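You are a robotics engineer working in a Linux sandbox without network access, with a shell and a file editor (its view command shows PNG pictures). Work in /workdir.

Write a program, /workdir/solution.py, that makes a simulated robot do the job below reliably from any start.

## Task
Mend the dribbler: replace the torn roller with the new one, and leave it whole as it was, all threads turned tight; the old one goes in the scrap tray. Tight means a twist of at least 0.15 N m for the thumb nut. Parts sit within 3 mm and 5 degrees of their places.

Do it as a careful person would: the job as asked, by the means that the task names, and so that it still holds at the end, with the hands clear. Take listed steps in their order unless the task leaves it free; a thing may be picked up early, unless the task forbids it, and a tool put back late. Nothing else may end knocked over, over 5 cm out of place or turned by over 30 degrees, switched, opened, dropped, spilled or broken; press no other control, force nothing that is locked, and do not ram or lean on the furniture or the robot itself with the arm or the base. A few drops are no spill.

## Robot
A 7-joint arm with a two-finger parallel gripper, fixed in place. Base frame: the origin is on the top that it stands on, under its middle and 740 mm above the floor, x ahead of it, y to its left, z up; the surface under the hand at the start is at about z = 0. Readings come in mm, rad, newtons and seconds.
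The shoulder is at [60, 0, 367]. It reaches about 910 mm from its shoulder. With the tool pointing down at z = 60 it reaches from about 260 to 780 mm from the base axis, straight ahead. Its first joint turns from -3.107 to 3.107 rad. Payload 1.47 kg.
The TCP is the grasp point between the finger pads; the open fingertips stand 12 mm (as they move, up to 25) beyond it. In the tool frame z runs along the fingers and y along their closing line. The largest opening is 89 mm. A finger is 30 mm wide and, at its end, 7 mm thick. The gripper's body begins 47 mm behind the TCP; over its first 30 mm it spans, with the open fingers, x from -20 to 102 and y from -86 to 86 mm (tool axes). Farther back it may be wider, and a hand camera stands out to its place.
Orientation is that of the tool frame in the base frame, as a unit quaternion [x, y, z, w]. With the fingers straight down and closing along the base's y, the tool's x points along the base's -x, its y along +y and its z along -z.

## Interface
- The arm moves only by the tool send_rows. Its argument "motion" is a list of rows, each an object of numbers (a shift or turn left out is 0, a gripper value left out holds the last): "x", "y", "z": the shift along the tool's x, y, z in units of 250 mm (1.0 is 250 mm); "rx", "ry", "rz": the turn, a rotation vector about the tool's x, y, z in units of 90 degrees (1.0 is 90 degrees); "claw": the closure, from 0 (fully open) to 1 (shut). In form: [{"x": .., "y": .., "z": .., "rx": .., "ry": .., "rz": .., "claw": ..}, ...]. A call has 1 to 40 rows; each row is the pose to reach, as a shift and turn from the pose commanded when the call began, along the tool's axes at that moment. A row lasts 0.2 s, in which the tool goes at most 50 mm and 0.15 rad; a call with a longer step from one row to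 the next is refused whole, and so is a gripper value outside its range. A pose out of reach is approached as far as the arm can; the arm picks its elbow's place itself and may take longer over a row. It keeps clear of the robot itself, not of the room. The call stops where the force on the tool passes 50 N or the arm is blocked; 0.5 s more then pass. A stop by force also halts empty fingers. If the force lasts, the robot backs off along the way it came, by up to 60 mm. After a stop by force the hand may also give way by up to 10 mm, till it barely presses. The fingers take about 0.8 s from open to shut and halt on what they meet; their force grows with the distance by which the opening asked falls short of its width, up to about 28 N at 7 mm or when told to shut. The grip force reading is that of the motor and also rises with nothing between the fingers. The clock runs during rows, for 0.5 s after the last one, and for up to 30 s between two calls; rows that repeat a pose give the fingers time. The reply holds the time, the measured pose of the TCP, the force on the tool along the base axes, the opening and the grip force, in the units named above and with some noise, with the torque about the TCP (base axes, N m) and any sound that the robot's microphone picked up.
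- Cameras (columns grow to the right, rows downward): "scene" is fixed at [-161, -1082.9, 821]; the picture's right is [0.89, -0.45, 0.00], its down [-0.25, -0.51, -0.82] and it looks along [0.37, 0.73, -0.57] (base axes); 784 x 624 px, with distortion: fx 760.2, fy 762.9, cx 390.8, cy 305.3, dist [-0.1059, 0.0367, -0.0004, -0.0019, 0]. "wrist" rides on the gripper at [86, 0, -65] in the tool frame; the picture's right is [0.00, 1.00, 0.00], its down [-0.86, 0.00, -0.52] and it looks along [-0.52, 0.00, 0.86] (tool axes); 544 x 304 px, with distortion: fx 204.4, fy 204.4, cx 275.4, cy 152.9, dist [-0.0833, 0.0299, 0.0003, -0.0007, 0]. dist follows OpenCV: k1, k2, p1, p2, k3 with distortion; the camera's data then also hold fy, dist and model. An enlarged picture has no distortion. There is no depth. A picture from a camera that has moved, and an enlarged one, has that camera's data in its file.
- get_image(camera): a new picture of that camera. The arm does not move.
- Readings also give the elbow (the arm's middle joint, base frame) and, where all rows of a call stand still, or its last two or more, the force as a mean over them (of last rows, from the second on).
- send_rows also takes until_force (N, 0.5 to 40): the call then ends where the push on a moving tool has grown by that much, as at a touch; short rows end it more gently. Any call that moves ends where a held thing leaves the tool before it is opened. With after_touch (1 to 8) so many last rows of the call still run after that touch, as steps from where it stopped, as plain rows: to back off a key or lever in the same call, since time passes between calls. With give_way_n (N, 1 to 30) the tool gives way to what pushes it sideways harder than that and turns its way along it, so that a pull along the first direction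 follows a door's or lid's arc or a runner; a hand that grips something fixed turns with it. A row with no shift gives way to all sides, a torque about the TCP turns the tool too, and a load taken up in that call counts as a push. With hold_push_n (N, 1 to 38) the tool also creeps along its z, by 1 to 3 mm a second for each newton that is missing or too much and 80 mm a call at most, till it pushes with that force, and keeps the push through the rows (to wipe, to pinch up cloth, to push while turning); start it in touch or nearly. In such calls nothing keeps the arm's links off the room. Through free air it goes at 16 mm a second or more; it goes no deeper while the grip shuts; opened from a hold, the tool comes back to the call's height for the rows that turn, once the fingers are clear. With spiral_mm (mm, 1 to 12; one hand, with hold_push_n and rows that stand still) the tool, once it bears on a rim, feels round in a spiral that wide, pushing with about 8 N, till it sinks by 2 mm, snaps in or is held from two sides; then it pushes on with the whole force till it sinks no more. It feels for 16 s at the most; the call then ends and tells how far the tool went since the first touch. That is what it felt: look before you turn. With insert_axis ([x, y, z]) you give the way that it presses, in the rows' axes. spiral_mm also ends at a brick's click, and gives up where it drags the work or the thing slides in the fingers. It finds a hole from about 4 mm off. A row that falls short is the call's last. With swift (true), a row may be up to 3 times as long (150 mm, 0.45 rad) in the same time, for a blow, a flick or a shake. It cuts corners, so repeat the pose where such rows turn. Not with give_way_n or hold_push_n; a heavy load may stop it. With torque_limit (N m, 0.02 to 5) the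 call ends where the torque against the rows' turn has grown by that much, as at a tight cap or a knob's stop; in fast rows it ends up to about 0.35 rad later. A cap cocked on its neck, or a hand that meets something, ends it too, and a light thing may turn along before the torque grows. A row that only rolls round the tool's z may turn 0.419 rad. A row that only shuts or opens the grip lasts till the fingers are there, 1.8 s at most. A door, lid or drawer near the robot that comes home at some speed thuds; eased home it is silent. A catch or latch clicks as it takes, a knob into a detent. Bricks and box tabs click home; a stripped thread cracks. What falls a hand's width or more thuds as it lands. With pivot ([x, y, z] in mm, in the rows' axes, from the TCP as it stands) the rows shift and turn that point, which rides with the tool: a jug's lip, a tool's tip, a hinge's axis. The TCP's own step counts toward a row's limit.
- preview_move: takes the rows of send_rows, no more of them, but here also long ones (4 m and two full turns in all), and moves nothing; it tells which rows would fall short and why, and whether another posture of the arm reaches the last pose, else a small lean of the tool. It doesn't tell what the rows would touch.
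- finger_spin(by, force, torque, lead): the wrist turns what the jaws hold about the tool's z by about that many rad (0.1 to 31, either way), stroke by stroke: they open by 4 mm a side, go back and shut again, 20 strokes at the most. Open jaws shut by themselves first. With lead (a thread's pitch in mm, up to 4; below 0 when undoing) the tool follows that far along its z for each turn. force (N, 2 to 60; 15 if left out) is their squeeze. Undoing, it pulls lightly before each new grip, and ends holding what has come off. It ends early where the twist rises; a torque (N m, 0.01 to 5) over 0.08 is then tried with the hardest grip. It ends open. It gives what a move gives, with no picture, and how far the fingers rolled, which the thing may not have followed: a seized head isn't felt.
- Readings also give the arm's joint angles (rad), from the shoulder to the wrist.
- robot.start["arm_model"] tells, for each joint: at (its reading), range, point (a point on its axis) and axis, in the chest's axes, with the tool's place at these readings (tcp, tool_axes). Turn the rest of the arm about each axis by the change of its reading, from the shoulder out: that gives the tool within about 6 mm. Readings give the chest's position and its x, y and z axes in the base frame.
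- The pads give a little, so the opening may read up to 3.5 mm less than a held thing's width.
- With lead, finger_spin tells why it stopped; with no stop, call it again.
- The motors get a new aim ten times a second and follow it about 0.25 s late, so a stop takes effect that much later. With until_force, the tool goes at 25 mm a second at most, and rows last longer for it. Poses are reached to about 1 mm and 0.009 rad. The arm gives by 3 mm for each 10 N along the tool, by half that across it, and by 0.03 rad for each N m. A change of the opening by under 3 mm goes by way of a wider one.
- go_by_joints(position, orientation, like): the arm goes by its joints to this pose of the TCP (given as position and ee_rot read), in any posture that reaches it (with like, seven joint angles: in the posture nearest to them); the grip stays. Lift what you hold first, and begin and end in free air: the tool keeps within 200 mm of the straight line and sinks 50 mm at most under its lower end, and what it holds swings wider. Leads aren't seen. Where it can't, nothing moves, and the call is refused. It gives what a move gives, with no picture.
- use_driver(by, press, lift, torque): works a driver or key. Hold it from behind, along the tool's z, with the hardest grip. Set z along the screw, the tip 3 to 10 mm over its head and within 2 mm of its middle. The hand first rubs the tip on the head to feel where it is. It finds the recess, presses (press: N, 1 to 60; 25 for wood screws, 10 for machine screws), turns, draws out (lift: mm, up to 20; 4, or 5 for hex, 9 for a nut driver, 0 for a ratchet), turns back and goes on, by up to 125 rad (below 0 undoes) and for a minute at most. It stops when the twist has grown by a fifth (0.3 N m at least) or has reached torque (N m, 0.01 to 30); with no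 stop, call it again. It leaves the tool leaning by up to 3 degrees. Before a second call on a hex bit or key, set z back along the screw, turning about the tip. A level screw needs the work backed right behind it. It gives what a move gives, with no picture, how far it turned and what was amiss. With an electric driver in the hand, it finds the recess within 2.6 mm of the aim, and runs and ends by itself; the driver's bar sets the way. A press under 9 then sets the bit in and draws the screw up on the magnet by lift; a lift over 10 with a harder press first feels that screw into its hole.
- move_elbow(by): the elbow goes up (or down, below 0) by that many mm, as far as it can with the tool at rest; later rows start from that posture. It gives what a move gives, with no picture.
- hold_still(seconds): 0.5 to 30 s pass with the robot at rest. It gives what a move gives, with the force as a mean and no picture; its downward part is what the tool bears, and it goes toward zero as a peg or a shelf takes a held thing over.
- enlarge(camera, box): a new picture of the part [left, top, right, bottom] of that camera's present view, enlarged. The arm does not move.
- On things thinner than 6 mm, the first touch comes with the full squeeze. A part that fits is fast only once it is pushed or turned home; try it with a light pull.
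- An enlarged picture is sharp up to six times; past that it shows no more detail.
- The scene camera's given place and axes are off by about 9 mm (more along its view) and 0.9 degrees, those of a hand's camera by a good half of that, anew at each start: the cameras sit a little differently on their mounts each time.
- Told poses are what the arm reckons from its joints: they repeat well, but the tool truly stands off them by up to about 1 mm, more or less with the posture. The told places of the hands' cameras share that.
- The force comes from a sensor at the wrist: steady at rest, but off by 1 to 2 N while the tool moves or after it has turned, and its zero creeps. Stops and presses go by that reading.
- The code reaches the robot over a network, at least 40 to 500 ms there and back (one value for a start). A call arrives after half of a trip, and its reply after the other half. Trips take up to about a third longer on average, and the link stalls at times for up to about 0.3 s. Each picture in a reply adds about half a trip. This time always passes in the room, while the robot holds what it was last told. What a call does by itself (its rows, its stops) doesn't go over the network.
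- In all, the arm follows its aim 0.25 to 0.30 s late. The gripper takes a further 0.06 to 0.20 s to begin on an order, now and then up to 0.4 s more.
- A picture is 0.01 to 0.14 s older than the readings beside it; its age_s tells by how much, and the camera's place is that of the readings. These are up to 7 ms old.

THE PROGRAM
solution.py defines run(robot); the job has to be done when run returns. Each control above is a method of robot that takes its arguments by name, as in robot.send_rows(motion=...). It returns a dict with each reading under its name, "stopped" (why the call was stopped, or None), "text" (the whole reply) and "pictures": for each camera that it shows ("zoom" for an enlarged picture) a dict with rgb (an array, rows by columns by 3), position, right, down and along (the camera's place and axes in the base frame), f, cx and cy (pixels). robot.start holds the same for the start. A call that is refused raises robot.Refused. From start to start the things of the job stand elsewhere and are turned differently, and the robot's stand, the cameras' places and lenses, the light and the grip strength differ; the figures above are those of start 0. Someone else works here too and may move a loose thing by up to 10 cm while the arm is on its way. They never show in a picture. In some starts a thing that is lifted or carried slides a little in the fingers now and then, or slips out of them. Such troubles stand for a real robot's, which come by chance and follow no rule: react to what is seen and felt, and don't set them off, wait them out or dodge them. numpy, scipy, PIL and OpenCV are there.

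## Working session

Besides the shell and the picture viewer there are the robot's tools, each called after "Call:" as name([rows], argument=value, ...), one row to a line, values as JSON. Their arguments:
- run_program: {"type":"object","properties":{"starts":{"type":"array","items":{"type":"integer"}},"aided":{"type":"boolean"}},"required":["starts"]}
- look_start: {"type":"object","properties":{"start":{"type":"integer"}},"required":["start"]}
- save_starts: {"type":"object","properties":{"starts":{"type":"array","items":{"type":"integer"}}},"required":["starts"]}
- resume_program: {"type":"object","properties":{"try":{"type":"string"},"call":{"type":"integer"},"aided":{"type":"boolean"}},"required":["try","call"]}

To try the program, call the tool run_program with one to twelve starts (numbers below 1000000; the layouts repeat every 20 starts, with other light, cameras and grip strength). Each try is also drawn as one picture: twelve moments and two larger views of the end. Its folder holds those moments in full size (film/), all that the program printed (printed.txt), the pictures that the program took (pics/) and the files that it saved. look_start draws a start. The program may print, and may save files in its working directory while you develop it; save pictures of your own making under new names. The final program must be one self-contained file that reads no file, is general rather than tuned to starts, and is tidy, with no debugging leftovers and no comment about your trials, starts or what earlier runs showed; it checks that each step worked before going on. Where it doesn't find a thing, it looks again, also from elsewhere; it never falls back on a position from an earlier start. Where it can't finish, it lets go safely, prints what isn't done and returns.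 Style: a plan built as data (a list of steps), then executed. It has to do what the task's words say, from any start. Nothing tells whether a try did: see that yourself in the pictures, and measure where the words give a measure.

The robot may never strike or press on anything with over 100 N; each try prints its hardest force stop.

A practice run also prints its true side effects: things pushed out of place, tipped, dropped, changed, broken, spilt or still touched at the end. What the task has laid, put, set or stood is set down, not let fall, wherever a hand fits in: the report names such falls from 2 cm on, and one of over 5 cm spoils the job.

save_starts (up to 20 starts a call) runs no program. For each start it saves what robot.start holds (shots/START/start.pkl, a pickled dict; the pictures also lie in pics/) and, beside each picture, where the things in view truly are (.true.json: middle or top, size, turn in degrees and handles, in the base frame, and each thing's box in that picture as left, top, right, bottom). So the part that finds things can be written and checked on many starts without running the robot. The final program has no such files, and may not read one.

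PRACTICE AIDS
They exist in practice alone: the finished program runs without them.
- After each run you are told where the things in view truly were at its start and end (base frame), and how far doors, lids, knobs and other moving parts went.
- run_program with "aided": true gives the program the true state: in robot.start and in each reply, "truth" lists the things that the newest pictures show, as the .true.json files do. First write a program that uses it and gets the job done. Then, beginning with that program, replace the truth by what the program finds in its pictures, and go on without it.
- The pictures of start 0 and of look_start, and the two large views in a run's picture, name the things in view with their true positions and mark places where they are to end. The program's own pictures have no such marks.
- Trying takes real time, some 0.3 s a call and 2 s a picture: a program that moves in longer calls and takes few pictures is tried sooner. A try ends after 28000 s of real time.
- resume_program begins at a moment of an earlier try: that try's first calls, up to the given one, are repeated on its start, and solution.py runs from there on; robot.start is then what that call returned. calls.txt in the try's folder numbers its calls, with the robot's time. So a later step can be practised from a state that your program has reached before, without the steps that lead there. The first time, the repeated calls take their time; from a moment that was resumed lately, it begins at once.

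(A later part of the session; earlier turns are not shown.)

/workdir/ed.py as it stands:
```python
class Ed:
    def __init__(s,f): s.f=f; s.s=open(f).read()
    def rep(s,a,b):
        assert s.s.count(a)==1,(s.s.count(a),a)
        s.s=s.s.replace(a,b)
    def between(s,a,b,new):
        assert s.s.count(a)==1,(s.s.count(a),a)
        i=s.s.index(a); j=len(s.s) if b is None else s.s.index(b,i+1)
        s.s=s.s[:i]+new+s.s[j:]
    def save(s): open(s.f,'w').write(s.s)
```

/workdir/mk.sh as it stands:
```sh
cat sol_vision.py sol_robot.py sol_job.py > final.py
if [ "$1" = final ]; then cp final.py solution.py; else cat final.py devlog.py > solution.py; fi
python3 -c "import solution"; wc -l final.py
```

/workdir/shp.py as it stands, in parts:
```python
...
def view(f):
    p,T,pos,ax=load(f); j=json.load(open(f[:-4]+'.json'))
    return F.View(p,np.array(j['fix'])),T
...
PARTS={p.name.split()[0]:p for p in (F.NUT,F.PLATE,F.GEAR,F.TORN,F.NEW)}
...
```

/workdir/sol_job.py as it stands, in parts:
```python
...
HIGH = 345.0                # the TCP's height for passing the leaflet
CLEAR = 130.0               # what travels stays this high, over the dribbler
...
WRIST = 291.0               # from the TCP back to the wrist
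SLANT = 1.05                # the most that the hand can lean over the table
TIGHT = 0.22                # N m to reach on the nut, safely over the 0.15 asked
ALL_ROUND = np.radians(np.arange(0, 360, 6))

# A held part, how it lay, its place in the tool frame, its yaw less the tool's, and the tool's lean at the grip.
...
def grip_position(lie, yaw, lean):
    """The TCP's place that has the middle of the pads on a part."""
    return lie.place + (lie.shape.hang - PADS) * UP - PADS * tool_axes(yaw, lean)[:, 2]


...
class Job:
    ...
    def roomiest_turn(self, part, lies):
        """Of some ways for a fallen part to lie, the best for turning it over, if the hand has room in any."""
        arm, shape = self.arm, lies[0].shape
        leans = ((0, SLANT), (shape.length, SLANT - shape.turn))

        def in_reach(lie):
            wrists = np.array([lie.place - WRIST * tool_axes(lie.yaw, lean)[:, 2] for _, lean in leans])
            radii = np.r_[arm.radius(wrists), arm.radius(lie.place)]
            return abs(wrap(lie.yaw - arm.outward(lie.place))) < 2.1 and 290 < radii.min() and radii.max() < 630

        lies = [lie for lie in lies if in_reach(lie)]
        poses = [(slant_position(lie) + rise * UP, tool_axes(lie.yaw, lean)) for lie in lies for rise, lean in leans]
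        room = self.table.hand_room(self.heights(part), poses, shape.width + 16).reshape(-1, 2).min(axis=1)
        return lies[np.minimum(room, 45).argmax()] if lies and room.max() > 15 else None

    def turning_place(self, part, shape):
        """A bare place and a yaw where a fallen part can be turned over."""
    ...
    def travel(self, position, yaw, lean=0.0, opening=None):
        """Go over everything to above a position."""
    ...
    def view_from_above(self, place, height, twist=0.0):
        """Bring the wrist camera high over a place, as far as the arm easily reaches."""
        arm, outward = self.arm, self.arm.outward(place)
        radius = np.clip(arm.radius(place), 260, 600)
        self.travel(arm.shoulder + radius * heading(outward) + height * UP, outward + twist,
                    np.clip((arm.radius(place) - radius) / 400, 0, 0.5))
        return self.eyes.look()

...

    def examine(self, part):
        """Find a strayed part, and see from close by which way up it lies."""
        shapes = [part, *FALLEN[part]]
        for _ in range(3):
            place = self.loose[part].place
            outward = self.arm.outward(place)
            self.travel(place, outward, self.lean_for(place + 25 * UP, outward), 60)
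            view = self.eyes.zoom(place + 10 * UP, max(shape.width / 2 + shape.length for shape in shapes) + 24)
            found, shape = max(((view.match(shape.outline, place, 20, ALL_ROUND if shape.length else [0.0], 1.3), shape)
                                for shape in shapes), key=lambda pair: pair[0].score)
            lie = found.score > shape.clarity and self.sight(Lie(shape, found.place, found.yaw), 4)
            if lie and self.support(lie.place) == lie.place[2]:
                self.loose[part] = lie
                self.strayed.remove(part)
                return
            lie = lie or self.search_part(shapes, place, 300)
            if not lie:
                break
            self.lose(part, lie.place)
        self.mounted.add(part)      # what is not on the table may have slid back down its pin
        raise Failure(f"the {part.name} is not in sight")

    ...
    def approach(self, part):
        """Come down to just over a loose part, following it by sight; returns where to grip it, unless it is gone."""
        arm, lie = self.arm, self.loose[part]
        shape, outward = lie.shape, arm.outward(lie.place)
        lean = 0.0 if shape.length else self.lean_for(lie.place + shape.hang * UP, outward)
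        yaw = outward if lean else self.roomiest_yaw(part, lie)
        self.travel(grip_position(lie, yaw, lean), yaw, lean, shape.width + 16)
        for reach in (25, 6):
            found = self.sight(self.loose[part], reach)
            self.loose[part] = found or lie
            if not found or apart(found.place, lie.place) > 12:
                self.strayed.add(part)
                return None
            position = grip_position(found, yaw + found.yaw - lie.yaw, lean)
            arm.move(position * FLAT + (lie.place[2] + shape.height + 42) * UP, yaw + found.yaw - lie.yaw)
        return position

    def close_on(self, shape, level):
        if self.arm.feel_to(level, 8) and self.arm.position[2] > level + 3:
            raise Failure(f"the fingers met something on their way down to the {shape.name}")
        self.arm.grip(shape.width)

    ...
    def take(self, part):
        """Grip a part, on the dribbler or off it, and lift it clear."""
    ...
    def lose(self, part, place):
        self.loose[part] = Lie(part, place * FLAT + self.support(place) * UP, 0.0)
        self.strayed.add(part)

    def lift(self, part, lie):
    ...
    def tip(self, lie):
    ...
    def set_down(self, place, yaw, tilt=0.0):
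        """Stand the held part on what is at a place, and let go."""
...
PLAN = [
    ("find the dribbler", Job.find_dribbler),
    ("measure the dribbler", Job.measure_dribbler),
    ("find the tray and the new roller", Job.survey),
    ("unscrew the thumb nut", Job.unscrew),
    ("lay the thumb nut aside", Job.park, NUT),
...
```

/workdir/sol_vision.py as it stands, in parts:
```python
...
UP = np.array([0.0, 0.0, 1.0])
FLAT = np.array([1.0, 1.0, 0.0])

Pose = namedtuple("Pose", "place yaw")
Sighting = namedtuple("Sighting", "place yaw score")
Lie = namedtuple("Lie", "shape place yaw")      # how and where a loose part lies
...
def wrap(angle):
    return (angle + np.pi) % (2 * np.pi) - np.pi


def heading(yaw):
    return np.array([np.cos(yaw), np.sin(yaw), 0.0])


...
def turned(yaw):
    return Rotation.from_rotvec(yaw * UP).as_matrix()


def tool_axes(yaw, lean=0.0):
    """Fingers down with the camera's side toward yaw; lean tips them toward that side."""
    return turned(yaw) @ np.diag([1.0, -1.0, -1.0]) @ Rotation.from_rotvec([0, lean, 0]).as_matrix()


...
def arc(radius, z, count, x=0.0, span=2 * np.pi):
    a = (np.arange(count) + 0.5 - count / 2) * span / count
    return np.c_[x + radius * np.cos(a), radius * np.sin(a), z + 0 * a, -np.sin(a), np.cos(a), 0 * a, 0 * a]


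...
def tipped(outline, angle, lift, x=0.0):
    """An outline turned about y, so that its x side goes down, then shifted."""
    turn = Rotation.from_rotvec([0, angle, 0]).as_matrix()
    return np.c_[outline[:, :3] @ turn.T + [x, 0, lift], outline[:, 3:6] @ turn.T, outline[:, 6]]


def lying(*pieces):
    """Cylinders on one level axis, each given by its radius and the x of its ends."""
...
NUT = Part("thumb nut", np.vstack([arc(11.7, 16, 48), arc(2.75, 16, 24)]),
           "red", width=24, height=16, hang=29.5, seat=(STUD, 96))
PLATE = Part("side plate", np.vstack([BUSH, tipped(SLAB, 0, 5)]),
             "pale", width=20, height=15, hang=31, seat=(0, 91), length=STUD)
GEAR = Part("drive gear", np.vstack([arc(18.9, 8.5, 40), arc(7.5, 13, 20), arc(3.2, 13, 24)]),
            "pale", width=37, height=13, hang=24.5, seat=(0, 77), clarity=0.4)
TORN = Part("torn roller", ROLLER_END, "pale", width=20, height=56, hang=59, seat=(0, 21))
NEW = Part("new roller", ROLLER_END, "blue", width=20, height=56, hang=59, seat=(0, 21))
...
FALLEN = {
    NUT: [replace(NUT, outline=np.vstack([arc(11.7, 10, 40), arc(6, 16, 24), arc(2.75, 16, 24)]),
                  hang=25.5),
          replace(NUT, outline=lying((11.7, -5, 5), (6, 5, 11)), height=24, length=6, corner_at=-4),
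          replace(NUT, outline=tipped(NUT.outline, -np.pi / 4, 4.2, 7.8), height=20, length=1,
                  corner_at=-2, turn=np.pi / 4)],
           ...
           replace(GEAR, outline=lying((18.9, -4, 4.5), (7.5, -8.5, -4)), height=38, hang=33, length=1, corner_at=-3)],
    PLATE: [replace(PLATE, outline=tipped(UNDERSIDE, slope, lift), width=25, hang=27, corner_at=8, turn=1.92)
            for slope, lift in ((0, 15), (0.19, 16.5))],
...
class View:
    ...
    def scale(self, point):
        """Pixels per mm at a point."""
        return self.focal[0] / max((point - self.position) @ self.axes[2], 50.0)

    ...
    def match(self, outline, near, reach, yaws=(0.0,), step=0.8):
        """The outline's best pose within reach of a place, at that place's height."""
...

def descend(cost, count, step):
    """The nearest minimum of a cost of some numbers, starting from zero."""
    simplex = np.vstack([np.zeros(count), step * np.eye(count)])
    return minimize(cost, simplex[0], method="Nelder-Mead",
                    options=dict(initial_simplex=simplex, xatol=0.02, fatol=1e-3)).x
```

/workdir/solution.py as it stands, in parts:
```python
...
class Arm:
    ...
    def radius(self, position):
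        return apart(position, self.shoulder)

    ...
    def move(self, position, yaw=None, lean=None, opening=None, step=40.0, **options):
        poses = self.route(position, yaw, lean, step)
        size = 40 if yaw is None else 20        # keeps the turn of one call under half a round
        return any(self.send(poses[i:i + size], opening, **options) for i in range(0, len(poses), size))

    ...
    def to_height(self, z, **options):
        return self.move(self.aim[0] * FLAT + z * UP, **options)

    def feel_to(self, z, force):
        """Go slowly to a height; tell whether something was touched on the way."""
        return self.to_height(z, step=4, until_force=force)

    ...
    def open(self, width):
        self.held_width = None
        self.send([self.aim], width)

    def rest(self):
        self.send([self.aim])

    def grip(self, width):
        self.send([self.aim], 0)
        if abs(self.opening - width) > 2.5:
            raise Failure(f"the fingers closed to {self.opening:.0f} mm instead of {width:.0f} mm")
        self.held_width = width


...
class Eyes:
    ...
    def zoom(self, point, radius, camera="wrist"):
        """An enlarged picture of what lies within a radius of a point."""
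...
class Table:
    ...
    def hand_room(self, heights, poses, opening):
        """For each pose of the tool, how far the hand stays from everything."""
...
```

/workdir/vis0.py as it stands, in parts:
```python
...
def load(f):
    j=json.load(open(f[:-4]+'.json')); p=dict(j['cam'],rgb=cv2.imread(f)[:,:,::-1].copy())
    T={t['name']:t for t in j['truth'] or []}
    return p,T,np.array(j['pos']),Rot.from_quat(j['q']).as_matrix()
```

View /workdir/m.png

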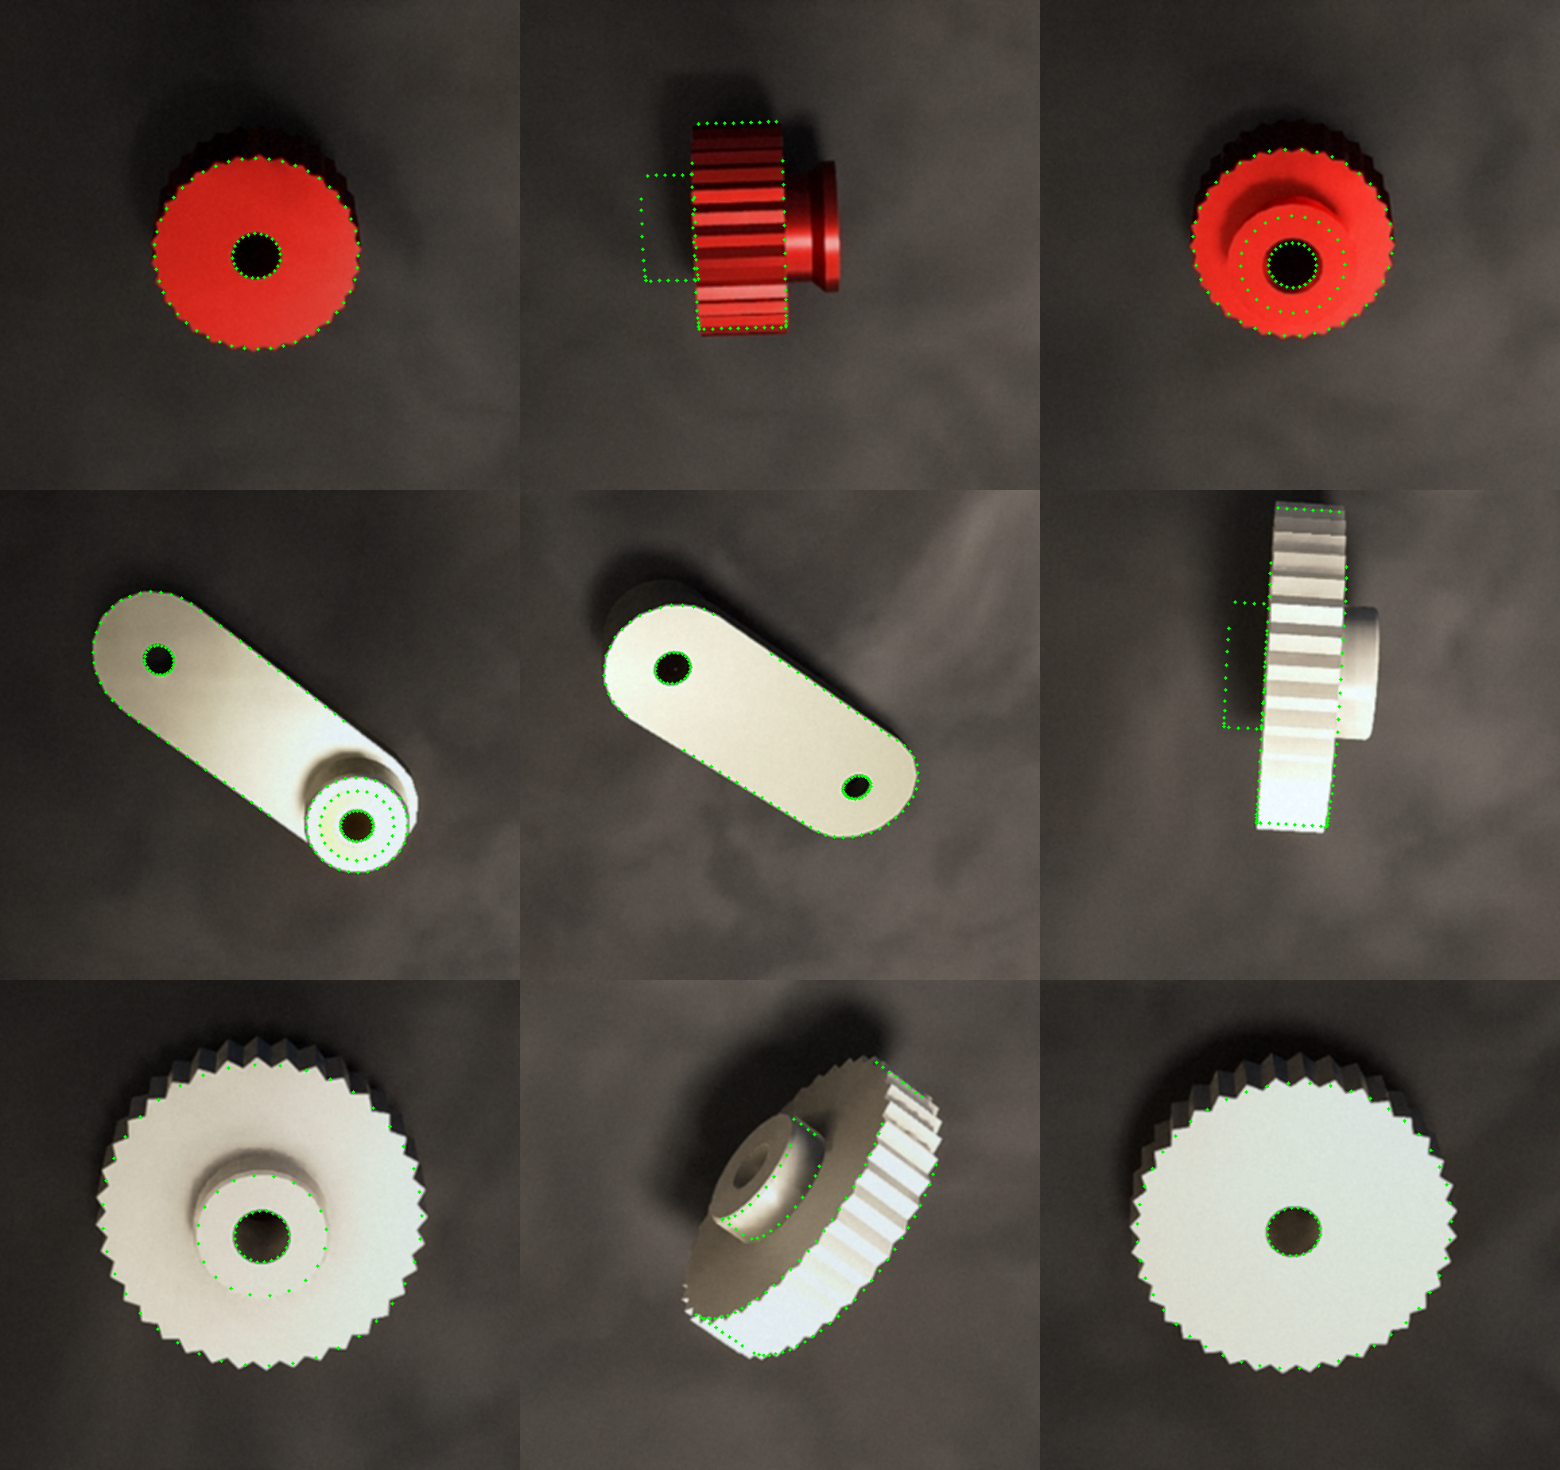

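```bash
cd /workdir; cat > e3.py <<'EOF'
from ed import Ed
e=Ed('sol_vision.py')
e.between("    NUT: [replace(NUT","    PLATE: [replace",'''    NUT: [replace(NUT, outline=np.vstack([arc(11.7, 10, 48), arc(7.5, 16, 24), arc(3.2, 16, 24)]), hang=25.5),
          replace(NUT, outline=lying((11.7, -5, 5), (7.3, 8, 11)), height=24, length=6, corner_at=-4),
          replace(NUT, outline=tipped(NUT.outline, -0.93, 6, 8.8), height=22, length=1, corner_at=-2, turn=0.93)],
    GEAR: [replace(GEAR, outline=np.vstack([arc(18.9, 13, 40), arc(3.2, 13, 24)]), corner_at=3),
           replace(GEAR, outline=lying((19, -4, 4.5), (7.5, -8.5, -4)), height=38, hang=33, length=1, corner_at=-8)],
''')
e.save()
e=Ed('sol_job.py')
e.between("        def in_reach(lie):","        lies = [lie for lie in lies if in_reach","""        def in_reach(lie):
            wrists = [lie.place - WRIST * tool_axes(lie.yaw, lean)[:, 2] for _, lean in leans]
            return all(290 < arm.radius(wrist) < 630 and abs(wrap(lie.yaw - arm.outward(wrist))) < 2.0
                       for wrist in wrists)

""")
e.rep('''            self.strayed.add(part)
            self.tip(lie)
''','''            self.lose(part, place - (0 if part is PLATE else 30) * heading(lie.yaw))
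            self.tip(lie)
''')
e.rep('''    def examine(self, part):''','''    def look_round(self, place, radius):
        """Close views of a place from three sides."""
        arm, outward = self.arm, self.arm.outward(place)
        over, yaws = arm.shoulder + np.clip(arm.radius(place), 270, 680) * heading(outward), outward + np.array([2, 0, -2])
        for height in (CLEAR + 25, 210, 280, HIGH):
            poses = [(over + height * UP, tool_axes(yaw)) for yaw in yaws]
            if self.table.hand_room(self.table.fixed, poses, 60).min() > 25:
                break
        views = []
        for yaw in yaws:
            self.travel(over + height * UP, yaw, 0.0, 60)
            views.append(self.eyes.zoom(place + 10 * UP, radius))
        return views

    def examine(self, part):''')
e.save()
EOF
python3 e3.py; cat > devtest.py <<'EOF'

# ---- test: collect views of all resting poses, by the truth
def where(job, part):
    job.arm.rest()
    t=[t for t in job.arm.robot.last['truth'] if t['name']==part.name]
    if not t:
        job.view_from_above(job.arm.position, 250); job.arm.rest()
        t=[t for t in job.arm.robot.last['truth'] if t['name']==part.name]
    return t[0]
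def record(job, part, idx, yaw, back):
    t=where(job, part); place=np.array(t['centre'])*FLAT+back*heading(yaw)
    job.look_round(place+np.r_[np.random.uniform(-8,8,2),0], max(s.width/2+s.length for s in [part,*FALLEN[part]])+24)
    L=job.arm.robot
    open('states.txt','a').write(json.dumps(dict(name=part.name,idx=idx,yaw=yaw,place=place.tolist(),tilt=t['tilt'],n=L.n))+'\n')
    print(part.name[:5],idx,'tilt',t['tilt'],t['centre'],end='; ')
    return place
def carry(job, part, lie, yaw_to):
    job.loose[part]=lie; job.strayed.discard(part)
    pos=job.approach(part)
    if pos is None: print('not seen',part.name); job.loose[part]=lie; job.travel(lie.place,lie.yaw,0,lie.shape.width+16); pos=grip_position(lie,0,0); job.arm.to_height(pos[2]+35)
    job.close_on(lie.shape,pos[2]); job.lift(part,job.loose[part])
    job.set_down(yaw_to.place, yaw_to.yaw-(job.hold.turn if lie.shape.length else 0))
def cycle_part(job, part):
    job.take(part); home=job.turning_place(part, part); yaw=home.yaw; S=[part,*FALLEN[part]]
    job.set_down(home.place, yaw-(job.hold.turn if part.length else 0))
    if part is NUT:
        p=record(job,part,0,yaw,0)
        job.tip(Lie(replace(part,corner_at=-1),p,yaw)); p=record(job,part,2,yaw+np.pi,3)
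        job.tip(Lie(replace(S[2],corner_at=-3),p,yaw)); p=record(job,part,1,yaw,0)
        carry(job,part,Lie(S[1],p,yaw),home); p=np.array(where(job,part)['centre'])*FLAT
        job.tip(Lie(S[1],p,yaw)); p=record(job,part,2,yaw,-3)
        job.tip(Lie(S[2],p,yaw)); p=record(job,part,0,yaw,0)
        carry(job,part,Lie(part,p,yaw),home); p=np.array(where(job,part)['centre'])*FLAT
        job.tip(Lie(replace(part,corner_at=-1,turn=0.93),p,yaw)); p=record(job,part,3,yaw+np.pi,2.4)
        if 30<where(job,part)['tilt']<70:
            carry(job,part,Lie(S[3],p,yaw+np.pi),home); p=record(job,part,3,yaw,-2.4)
            job.tip(Lie(S[3],p,yaw)); p=record(job,part,0,yaw,0)
    if part is GEAR:
        p=record(job,part,0,yaw,0)
        job.tip(Lie(replace(part,corner_at=2),p,yaw)); p=record(job,part,2,yaw+np.pi,-2)
        job.tip(Lie(replace(S[2],corner_at=-4),p,yaw)); p=record(job,part,1,yaw,0)
        carry(job,part,Lie(S[1],p,yaw),home); p=np.array(where(job,part)['centre'])*FLAT
        job.tip(Lie(S[1],p,yaw)); p=record(job,part,2,yaw,2)
        job.tip(Lie(S[2],p,yaw)); p=record(job,part,0,yaw,0)
    if part is PLATE:
        p=record(job,part,0,yaw,-24)
        job.tip(Lie(replace(part,corner_at=8,width=25,turn=1.92),p,yaw)); p=record(job,part,2,yaw+np.pi,-22)
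        carry(job,part,Lie(S[2],p,yaw+np.pi),home); p=record(job,part,2,yaw,-22)
        job.tip(Lie(S[2],p,yaw)); yaw+=np.pi; p=record(job,part,0,yaw,-24)
    if part in (NEW,TORN):
        p=record(job,part,0,yaw,0)
        a=job.arm; job.travel(p,yaw,0,36); a.move(a.aim[0],lean=SLANT); a.move(p+45*UP-16*tool_axes(yaw,SLANT)[:,2]+100*UP); a.to_height(45)
        a.grip(20); a.to_height(90); a.move(a.aim[0],lean=SLANT-np.pi/2); a.feel_to(15,4); a.open(36); a.to_height(155); a.move(a.aim[0],lean=0)
        p=record(job,part,1,yaw,-10)
        carry(job,part,Lie(S[1],p,yaw),home); p=record(job,part,1,yaw,-10)
        job.tip(Lie(S[1],p,yaw)); p=record(job,part,0,yaw,0)
    print()
    job.loose[part]=Lie(part,p,yaw); job.strayed.discard(part)
def once(part):
    done=[]
    def f(job):
        if not done:
            done.append(1); cycle_part(job,part)
    return ('cycle '+part.name,f)
PLAN[4:]=[once(NUT),("p",Job.park,NUT),once(PLATE),("p",Job.park,PLATE),once(GEAR),("p",Job.park,GEAR),once(TORN),("s",Job.scrap,TORN),once(NEW)]
TRIES=2
EOF
sh mk.sh; cat devtest.py >> solution.py; python3 -c "import solution"
```

```text
1273 final.py
```

Call:
run_program(starts=[2], aided=true)

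```text
start 2: the program ran to its end; ended at 1103 s after 532 calls; force stops 0; side effects: pressed on wally+ with the arm or base; picture: runs/021_start2/film.png
truly, at the start (base frame, mm): new roller middle [294.0, -248.0, 28.0], turned -167.0 degrees; drive gear middle [230.0, -425.0, 84.0], turned 90.0 degrees; side plate middle [230.0, -401.0, 98.0], turned 90.0 degrees; thumb nut middle [230.0, -377.0, 104.0], turned 90.0 degrees; torn roller middle [230.0, -425.0, 49.0], turned 90.0 degrees; scrap tray top [304.0, -597.0, 4.0], turned 117.0 degrees; leaflet middle [-36.0, -467.0, 133.0], turned 98.0 degrees
truly, at the end (base frame, mm): new roller middle [294.0, -248.0, 28.0], turned -167.0 degrees; drive gear middle [189.0, -300.0, 7.0], turned 116.0 degrees; side plate middle [358.0, -317.0, 8.0], turned 90.0 degrees; thumb nut middle [366.0, -402.0, 8.0], turned -55.0 degrees; torn roller middle [230.0, -425.0, 49.0], turned 87.0 degrees; scrap tray top [304.0, -597.0, 4.0], turned 117.0 degrees; leaflet middle [-36.0, -467.0, 133.0], turned 98.0 degrees; scrap tray middle [304.0, -597.0, 15.0], turned 117.0 degrees
thumb 0 tilt 0 [397.0, -377.0, 8.0]; thumb 2 tilt 90 [403.0, -345.0, 12.0]; thumb 1 tilt 180 [409.0, -311.0, 8.0]; thumb 2 tilt 90 [404.0, -347.0, 12.0]; thumb 0 tilt 0 [411.0, -312.0, 8.0]; thumb 3 tilt 52 [402.0, -358.0, 11.0]; thumb 3 tilt 52 [398.0, -380.0, 11.0]; thumb 0 tilt 0 [402.0, -361.0, 8.0]; 
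side  0 tilt 0 [390.0, -329.0, 8.0]; side  2 tilt 169 [411.0, -276.0, 5.0]; side  2 tilt 169 [390.0, -326.0, 5.0]; side  0 tilt 0 [407.0, -281.0, 8.0]; 
drive 0 tilt 0 [470.0, -378.0, 7.0]; drive 2 tilt 90 [478.0, -349.0, 19.0]; drive 1 tilt 180 [487.0, -329.0, 7.0]; drive 2 tilt 90 [480.0, -352.0, 18.0]; drive 0 tilt 0 [489.0, -327.0, 7.0]; 
p: the arm was stopped: stopped in row 10: the arm was blocked (forearm on something outside); the commanded pose is now the measured one
p: the arm was stopped: stopped in row 2: the arm was blocked (forearm on something outside); the commanded pose is now the measured one
set down what is held: the arm was stopped: stopped in row 2: the arm was blocked (forearm on something outside); the commanded pose is now the measured one
set down what is held: the arm was stopped: stopped in row 2: the arm was blocked (forearm on something outside); the commanded pose is now the measured one
let go: the arm was stopped: stopped in row 2: the arm was blocked (forearm on something outside); the commanded pose is now the measured one
Not done: p; cycle torn roller; s; cycle new roller
t 1102.5 calls 532
```

```bash
cd /workdir; cat joints.py; python3 - <<'EOF'
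import json,numpy as np
L=[json.loads(l) for l in open('runs/021_start2/log.jsonl')]
last=None
for r in L:
    if r['position'] and (r['tag'].endswith('tip') or r['n']>512 or 105<r['n']<112):
        print(r['n'],r['tag'][-22:],np.round(r['position']).astype(int).tolist(),np.round(r['joint angles'],1).tolist(),'S' if r['stopped'] else '')
EOF
```

```text
import json,sys,numpy as np
from scipy.spatial.transform import Rotation as Rot
d,a,b=sys.argv[1],int(sys.argv[2]),int(sys.argv[3])
for l in open(f'runs/{d}/log.jsonl'):
    r=json.loads(l)
    if a<=r['n']<=b and r['position']:
        R=Rot.from_quat(r['ee_rot']).as_matrix()
        print(r['n'],r['tag'][-30:],r['position'],'tilt %.1f'%np.degrees(np.arccos(-R[2,2].clip(-1,1))),np.round(r['joint angles'],2).tolist(),(r['stopped'] or '')[:60])
106 art.set_down.to_height [398, -377, 66] [-0.8, 0.6, -0.1, 2.1, 0.1, 0.5, 0.9] 
107 part.record.where.rest [398, -377, 66] [-0.8, 0.6, -0.1, 2.1, 0.1, 0.5, 0.9] 
108 round.travel.to_height [398, -377, 155] [-0.8, 0.4, -0.1, 2.1, 0.0, 0.7, 0.9] 
109 cord.look_round.travel [403, -376, 155] [-1.2, 0.4, 0.4, 2.1, -0.2, 0.7, -1.5] 
110 cord.look_round.travel [404, -375, 155] [-1.2, 0.4, 0.4, 2.1, -0.3, 0.7, -1.8] 
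117 cycle_part.tip [400, -363, 156] [0.1, 0.5, -0.7, 2.3, -1.5, 0.7, 2.6] 
123 cycle_part.tip [400, -362, 56] [-1.4, 0.9, 0.5, 1.7, -0.1, 1.0, 0.8] 
127 cycle_part.tip [400, -363, 155] [-1.3, 0.4, 0.5, 2.1, -0.3, 0.7, 1.1] 
137 cycle_part.tip [406, -326, 155] [-0.6, 0.4, 0.2, 2.3, -1.6, 1.1, 2.7] 
143 cycle_part.tip [407, -325, 61] [-1.6, 1.0, 0.8, 1.8, -0.3, 1.0, 1.0] 
147 cycle_part.tip [406, -325, 154] [-1.6, 0.4, 0.8, 2.2, -0.5, 0.7, 1.4] 
172 cycle_part.tip [401, -364, 155] [-0.9, 0.5, 0.5, 2.3, -1.7, 1.1, 2.6] 
178 cycle_part.tip [401, -364, 55] [-1.7, 1.1, 0.9, 1.7, -0.5, 1.1, 1.1] 
182 cycle_part.tip [401, -364, 155] [-1.7, 0.6, 1.0, 2.1, -0.7, 0.8, 1.4] 
192 cycle_part.tip [407, -327, 155] [-1.0, 0.5, 0.7, 2.3, -1.7, 1.3, 2.6] 
198 cycle_part.tip [408, -327, 61] [-1.8, 1.1, 1.0, 1.8, -0.6, 1.1, 1.2] 
202 cycle_part.tip [407, -327, 155] [-1.8, 0.6, 1.1, 2.2, -0.8, 0.8, 1.5] 
227 cycle_part.tip [400, -364, 155] [-1.2, 0.5, 0.7, 2.3, -1.8, 1.3, 2.6] 
233 cycle_part.tip [401, -364, 55] [-1.6, 0.8, 0.8, 2.1, -1.2, 0.7, 1.8] 
237 cycle_part.tip [400, -364, 155] [-1.8, 0.7, 1.1, 2.1, -0.8, 0.9, 1.5] 
270 cycle_part.tip [401, -363, 155] [-1.2, 0.5, 0.7, 2.3, -1.8, 1.3, 2.6] 
276 cycle_part.tip [401, -363, 56] [-1.7, 0.9, 0.9, 2.1, -1.2, 0.7, 1.8] 
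280 cycle_part.tip [402, -362, 155] [-1.8, 0.7, 1.1, 2.1, -0.9, 0.9, 1.5] 
326 cycle_part.tip [401, -301, 156] [-1.0, 0.6, 0.7, 2.2, -1.5, 1.4, 2.7] 
332 cycle_part.tip [401, -302, 103] [-2.0, 1.3, 1.1, 1.8, -0.4, 1.2, 1.2] 
336 cycle_part.tip [400, -302, 155] [-1.9, 0.6, 1.2, 2.2, -0.8, 0.8, 1.8] 
368 cycle_part.tip [399, -301, 155] [-1.0, 0.6, 0.8, 2.2, -1.5, 1.5, 2.7] 
374 cycle_part.tip [400, -301, 103] [-2.0, 1.3, 1.1, 1.8, -0.4, 1.2, 1.2] 
378 cycle_part.tip [400, -301, 156] [-1.9, 0.6, 1.2, 2.2, -0.8, 0.8, 1.8] 
424 cycle_part.tip [474, -368, 155] [-0.9, 0.7, 0.6, 1.9, -1.5, 1.4, 2.5] 
430 cycle_part.tip [475, -368, 55] [-1.7, 1.3, 1.1, 1.5, -0.7, 1.1, 1.4] 
434 cycle_part.tip [475, -368, 155] [-1.6, 0.9, 1.1, 1.8, -0.9, 1.0, 1.8] 
444 cycle_part.tip [484, -336, 155] [-0.9, 0.8, 0.7, 1.9, -1.5, 1.5, 2.6] 
450 cycle_part.tip [484, -335, 56] [-1.7, 1.3, 1.1, 1.6, -0.8, 1.1, 1.5] 
454 cycle_part.tip [484, -335, 155] [-1.6, 0.9, 1.1, 1.9, -1.0, 1.1, 1.9] 
479 cycle_part.tip [473, -369, 156] [-1.0, 0.8, 0.7, 1.9, -1.6, 1.5, 2.5] 
485 cycle_part.tip [473, -368, 56] [-1.7, 1.4, 1.1, 1.5, -0.8, 1.1, 1.4] 
489 cycle_part.tip [473, -368, 155] [-1.7, 0.9, 1.2, 1.8, -1.0, 1.1, 1.8] 
499 cycle_part.tip [488, -335, 156] [-0.9, 0.8, 0.8, 1.9, -1.6, 1.6, 2.6] 
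505 cycle_part.tip [488, -335, 56] [-1.7, 1.4, 1.1, 1.6, -0.8, 1.1, 1.5] 
509 cycle_part.tip [488, -334, 155] [-1.6, 1.0, 1.2, 1.9, -1.0, 1.1, 1.9] 
514 cord.look_round.travel [486, -334, 154] [-1.7, 1.1, 1.3, 1.9, -1.2, 1.2, 0.7] 
516 cord.look_round.travel [486, -333, 155] [-1.6, 0.9, 1.1, 1.9, -0.9, 1.0, 2.6] 
518 _loose.approach.travel [490, -328, 155] [-1.7, 1.1, 1.3, 1.9, -1.2, 1.2, 0.7] 
520 ke.take_loose.approach [489, -328, 55] [-1.6, 1.2, 1.1, 1.8, -1.3, 1.1, 0.7] 
522 ke.take_loose.approach [488, -328, 55] [-1.6, 1.2, 1.1, 1.8, -1.3, 1.1, 0.7] 
523 e_on.feel_to.to_height [488, -328, 25] [-1.6, 1.3, 1.1, 1.8, -1.4, 1.0, 0.7] 
524 ke_loose.close_on.grip [488, -328, 25] [-1.6, 1.3, 1.1, 1.8, -1.4, 1.0, 0.7] 
526 e_loose.lift.to_height [488, -328, 155] [-1.7, 1.1, 1.3, 1.9, -1.2, 1.2, 0.7] 
527 park.set_down.travel [195, -299, 160] [-2.9, 0.9, 1.7, 2.7, -1.2, 1.0, 0.9] S
528 park.set_down.travel [180, -297, 161] [-3.0, 0.8, 1.7, 2.7, -1.1, 1.0, 0.8] S
529 t_away.set_down.travel [170, -298, 161] [-3.0, 0.8, 1.7, 2.7, -1.1, 1.0, 0.8] S
530 t_away.set_down.travel [163, -303, 163] [-3.1, 0.8, 1.7, 2.7, -1.1, 1.0, 0.8] S
531 withdraw.open [163, -303, 163] [-3.1, 0.8, 1.7, 2.7, -1.1, 1.0, 0.8] 
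532 withdraw.to_height [160, -335, 190] [-3.0, 0.9, 1.8, 2.6, -1.1, 1.1, 0.9] S
```

View /workdir/runs/021_start2/film.png

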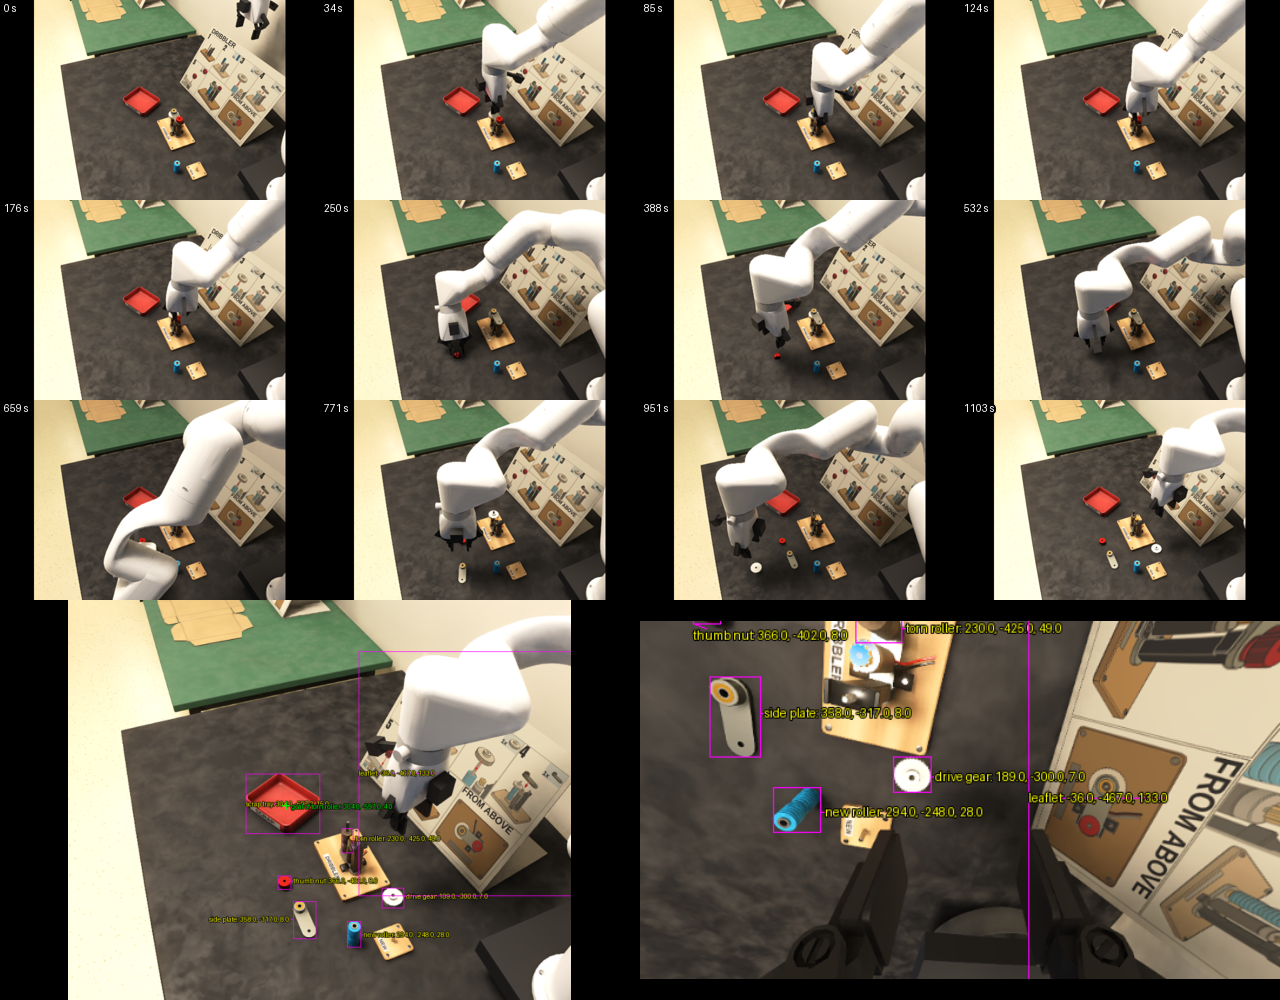

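```bash
cd /workdir; python3 - <<'EOF'
import json,numpy as np,glob
for d in sorted(glob.glob('runs/017*')):
    L=[json.loads(l) for l in open(d+'/log.jsonl')]
    J=np.array([r['joint angles'] for r in L if r['position']])
    print(d[5:],'j3',J[:,2].min().round(1),J[:,2].max().round(1),'j1',J[:,0].min().round(1),J[:,0].max().round(1))
EOF
cat > cls.py <<'EOF'
import sys,glob,json,time,cv2,numpy as np
import final as F
from shp import view,draw,PARTS
def data(pat):
    for d in sorted(glob.glob(pat)):
        try: S=[json.loads(l) for l in open(d+'/states.txt')]
        except: continue
        for s in S:
            fs=sorted(f for f in glob.glob(d+'/p*look_round*png') if int(f.split('/p')[-1].split('_')[0])<=s['n'])[-3:]
            yield d,s,[view(f)[0] for f in fs]
if __name__=='__main__':
  for d,s,views in data(sys.argv[1]):
    part=PARTS[s['name'].split()[0]]; shapes=[part]+F.FALLEN[part]; t=time.time()
    near=np.array(s['place'])+[5,-7,0]
    R=F.Views(views).rank(shapes,near,20)
    best=max(range(len(R)),key=lambda i:R[i][0]); f=R[best][1]
    ey=np.degrees(F.wrap(f.yaw-s['yaw'])) if shapes[best].length else 0
    print(d[-3:],s['name'][:5],s['idx'],'OK ' if best==s['idx'] and abs(ey)<25 else 'BAD',[round(float(r[0]),2) for r in R],'q',round(float(f.score),2),np.round(f.place-s['place'],1)[:2],round(ey),'%.0fs'%(time.time()-t))
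EOF
cat > e4.py <<'EOF'
from ed import Ed
e=Ed('sol_vision.py')
e.rep('''def descend(''','''class Views(View):
    """Several pictures of one place, judged together."""

    def __init__(self, views):
        self.views = views
        self.scale = views[0].scale

    def edges(self, blur, power=1.0):
        return [view.edges(blur, power) for view in self.views]

    def agreement(self, edges, outline, places, axes):
        return np.mean([view.agreement(own, outline, places, axes) for view, own in zip(self.views, edges)], axis=0)

    def rank(self, shapes, near, reach):
        import os
        P=float(os.environ.get('P',0.6)); B=float(os.environ.get('B',0.3)); E=float(os.environ.get('E',0.5))
        sharp = self.edges(B * self.scale(near), P)
        out=[]
        for shape in shapes:
            first = self.match(shape.outline, near, reach, ALL_ROUND if shape.length else [0.0], 1.6)
            c=[]
            for yaw in first.yaw + np.array([0, np.pi] if 0<shape.length<40 else [0]):
                found = self.match(shape.outline, first.place, 2, yaw + np.array([-0.05, 0, 0.05] if shape.length else [0]))
                c.append((self.agreement(sharp, shape.outline, found.place[None], turned(found.yaw))[0]*len(shape.outline)**E, found))
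            c.sort(key=lambda p:-p[0])
            if len(c)>1 and os.environ.get('V'): print('   flip',round(c[1][0]/c[0][0],2))
            out.append(c[0])
        return out


def descend(''')
e.rep('''FLAT = np.array([1.0, 1.0, 0.0])
''','''FLAT = np.array([1.0, 1.0, 0.0])
ALL_ROUND = np.radians(np.arange(0, 360, 6))
''')
e.save()
e=Ed('sol_job.py')
e.rep('''ALL_ROUND = np.radians(np.arange(0, 360, 6))
''','')
e.save()
EOF
python3 e4.py; sh mk.sh; nproc; V=1 python3 cls.py 'runs/021*'
```

```text
017_start200 j3 -0.5 0.8 j1 -1.7 -0.5
017_start204 j3 -0.3 1.2 j1 -0.8 1.2
017_start210 j3 -1.3 0.4 j1 -1.7 0.2
017_start221 j3 -0.6 0.5 j1 -1.0 1.0
017_start223 j3 -0.4 2.1 j1 -1.6 0.2
017_start226 j3 -0.9 0.3 j1 -0.6 0.6
017_start228 j3 -2.1 0.6 j1 -2.0 0.8
017_start231 j3 -0.9 0.3 j1 -0.7 1.6
017_start232 j3 -0.5 0.5 j1 -1.1 -0.2
017_start233 j3 -0.8 0.3 j1 -0.6 0.5
017_start236 j3 -0.7 1.1 j1 -1.7 0.4
017_start238 j3 -2.7 0.4 j1 -0.8 1.8
1303 final.py
2
   flip 0.99
   flip 0.38
rt2 thumb 0 OK  [72.05, 25.5, 12.58, 30.21] q 0.94 [ 0.4 -0.4] 0 3s
   flip 0.77
   flip 0.95
rt2 thumb 2 OK  [12.66, 16.61, 41.99, 12.01] q 0.66 [-1.9 -5.7] 1 3s
   flip 0.97
   flip 0.6
rt2 thumb 1 OK  [34.31, 66.12, 15.75, 19.73] q 0.82 [-1.1 -0.6] 0 3s
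   flip 0.79
   flip 0.86
rt2 thumb 2 OK  [16.11, 18.38, 36.24, 16.0] q 0.62 [-1.3 -0.2] 0 3s
   flip 0.97
   flip 0.44
rt2 thumb 0 OK  [72.66, 26.74, 13.08, 28.22] q 0.95 [-1.3 -0.6] 0 4s
   flip 0.71
   flip 0.22
rt2 thumb 3 OK  [17.59, 14.52, 10.08, 42.23] q 0.86 [-1.5 -4.7] 1 4s
   flip 0.57
   flip 0.35
rt2 thumb 3 OK  [14.37, 8.84, 9.94, 33.18] q 0.71 [-0.6 -0.3] -1 4s
   flip 0.88
   flip 0.43
rt2 thumb 0 OK  [75.03, 26.84, 13.24, 29.7] q 0.95 [-0.4 -0.5] 0 4s
rt2 side  0 OK  [131.07, 66.03, 83.81] q 0.95 [-0.9  0.1] 1 7s
rt2 side  2 OK  [68.21, 79.41, 107.32] q 0.96 [-2.1  0.1] -2 7s
rt2 side  2 OK  [79.31, 84.99, 137.2] q 0.97 [-0.7 -0.4] 0 6s
rt2 side  0 OK  [124.84, 61.41, 71.65] q 0.93 [-0.8  0. ] 0 6s
   flip 0.88
rt2 drive 0 OK  [70.67, 53.67, 9.81] q 0.77 [-0.4  0.2] 0 2s
   flip 0.9
rt2 drive 2 OK  [4.59, 3.17, 62.44] q 0.7 [2.  3.1] 0 2s
   flip 0.8
rt2 drive 1 OK  [47.65, 73.49, 12.4] q 0.82 [-0.7 -0.6] 0 2s
   flip 0.81
rt2 drive 2 OK  [5.83, 5.16, 58.76] q 0.7 [-0.2  0.1] 0 2s
   flip 0.58
rt2 drive 0 OK  [72.0, 54.94, 12.17] q 0.76 [-1.  -0.7] 0 2s
```

```bash
cd /workdir; cat > elb.py <<'EOF'
import json,numpy as np,glob,pickle,sys
from scipy.spatial.transform import Rotation as Rot
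st=pickle.load(open('shots/0/start.pkl','rb')); m={k:np.array(v) for k,v in st['arm_model'].items()}
o,C=np.array(st['chest position']),np.array(st['chest axes']).T
def pts(j):
    ax=m['axis']/np.linalg.norm(m['axis'],axis=1)[:,None]; turn,shift=np.eye(3),np.zeros(3); out=[]
    for step,p in zip(Rot.from_rotvec(ax*(j-m['at'])[:,None]).as_matrix(),m['point']):
        out.append(o+C@(turn@p+shift)); shift,turn=shift+turn@(p-step@p),turn@step
    return np.array(out)
if __name__=='__main__':
  print(np.round(pts(m['at'])).tolist(),st['elbow'])
  for d in sorted(glob.glob(sys.argv[1])):
    L=[r for r in (json.loads(l) for l in open(d+'/log.jsonl')) if r['position']]
    P=np.array([pts(np.array(r['joint angles'])) for r in L]); e=P[:,3]-P[:,1]; w=P[:,5]-P[:,1]
    side=(w[:,0]*e[:,1]-w[:,1]*e[:,0])/np.hypot(w[:,0],w[:,1]); i=abs(side).argmax()
    print(d[5:],'side',int(side.min()),int(side.max()),'at',L[i]['n'],L[i]['tag'][-30:],'min x',int(P[:,3,0].min()),'min z',int(P[:,3,2].min()))
EOF
python3 elb.py 'runs/017*'; python3 elb.py 'runs/02*'
```

```text
[[60.0, -0.0, 367.0], [60.0, -0.0, 367.0], [61.0, -11.0, 660.0], [64.0, -64.0, 658.0], [82.0, -392.0, 535.0], [82.0, -392.0, 535.0], [86.0, -468.0, 438.0]] [64.0, -64.0, 658.2]
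017_start200 side -29 144 at 149 .search.view_from_above.travel min x -68 min z 591
017_start204 side -50 138 at 149 .search.view_from_above.travel min x -127 min z 591
017_start210 side -93 190 at 263 run_down_nut.open min x -27 min z 557
017_start221 side -71 96 at 149 .search.view_from_above.travel min x -85 min z 537
017_start223 side -194 126 at 1 find_dribbler.to_height min x -121 min z 566
017_start226 side -32 107 at 253 run_down_nut.roll min x -64 min z 554
017_start228 side -58 208 at 276 run_down_nut.roll min x -29 min z 544
017_start231 side -171 103 at 1 find_dribbler.to_height min x -42 min z 524
017_start232 side -46 43 at 52 unscrew.open min x 15 min z 443
017_start233 side -25 91 at 241 run_down_nut.roll min x -46 min z 553
017_start236 side -44 198 at 1 find_dribbler.to_height min x -7 min z 521
017_start238 side -158 57 at 281 .search.view_from_above.travel min x -124 min z 555
[[60.0, -0.0, 367.0], [60.0, -0.0, 367.0], [61.0, -11.0, 660.0], [64.0, -64.0, 658.0], [82.0, -392.0, 535.0], [82.0, -392.0, 535.0], [86.0, -468.0, 438.0]] [64.0, -64.0, 658.2]
020_start0 side -163 264 at 503 .search.view_from_above.travel min x -181 min z 432
021_start2 side -226 108 at 527 park.set_down.travel min x -149 min z 385
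```

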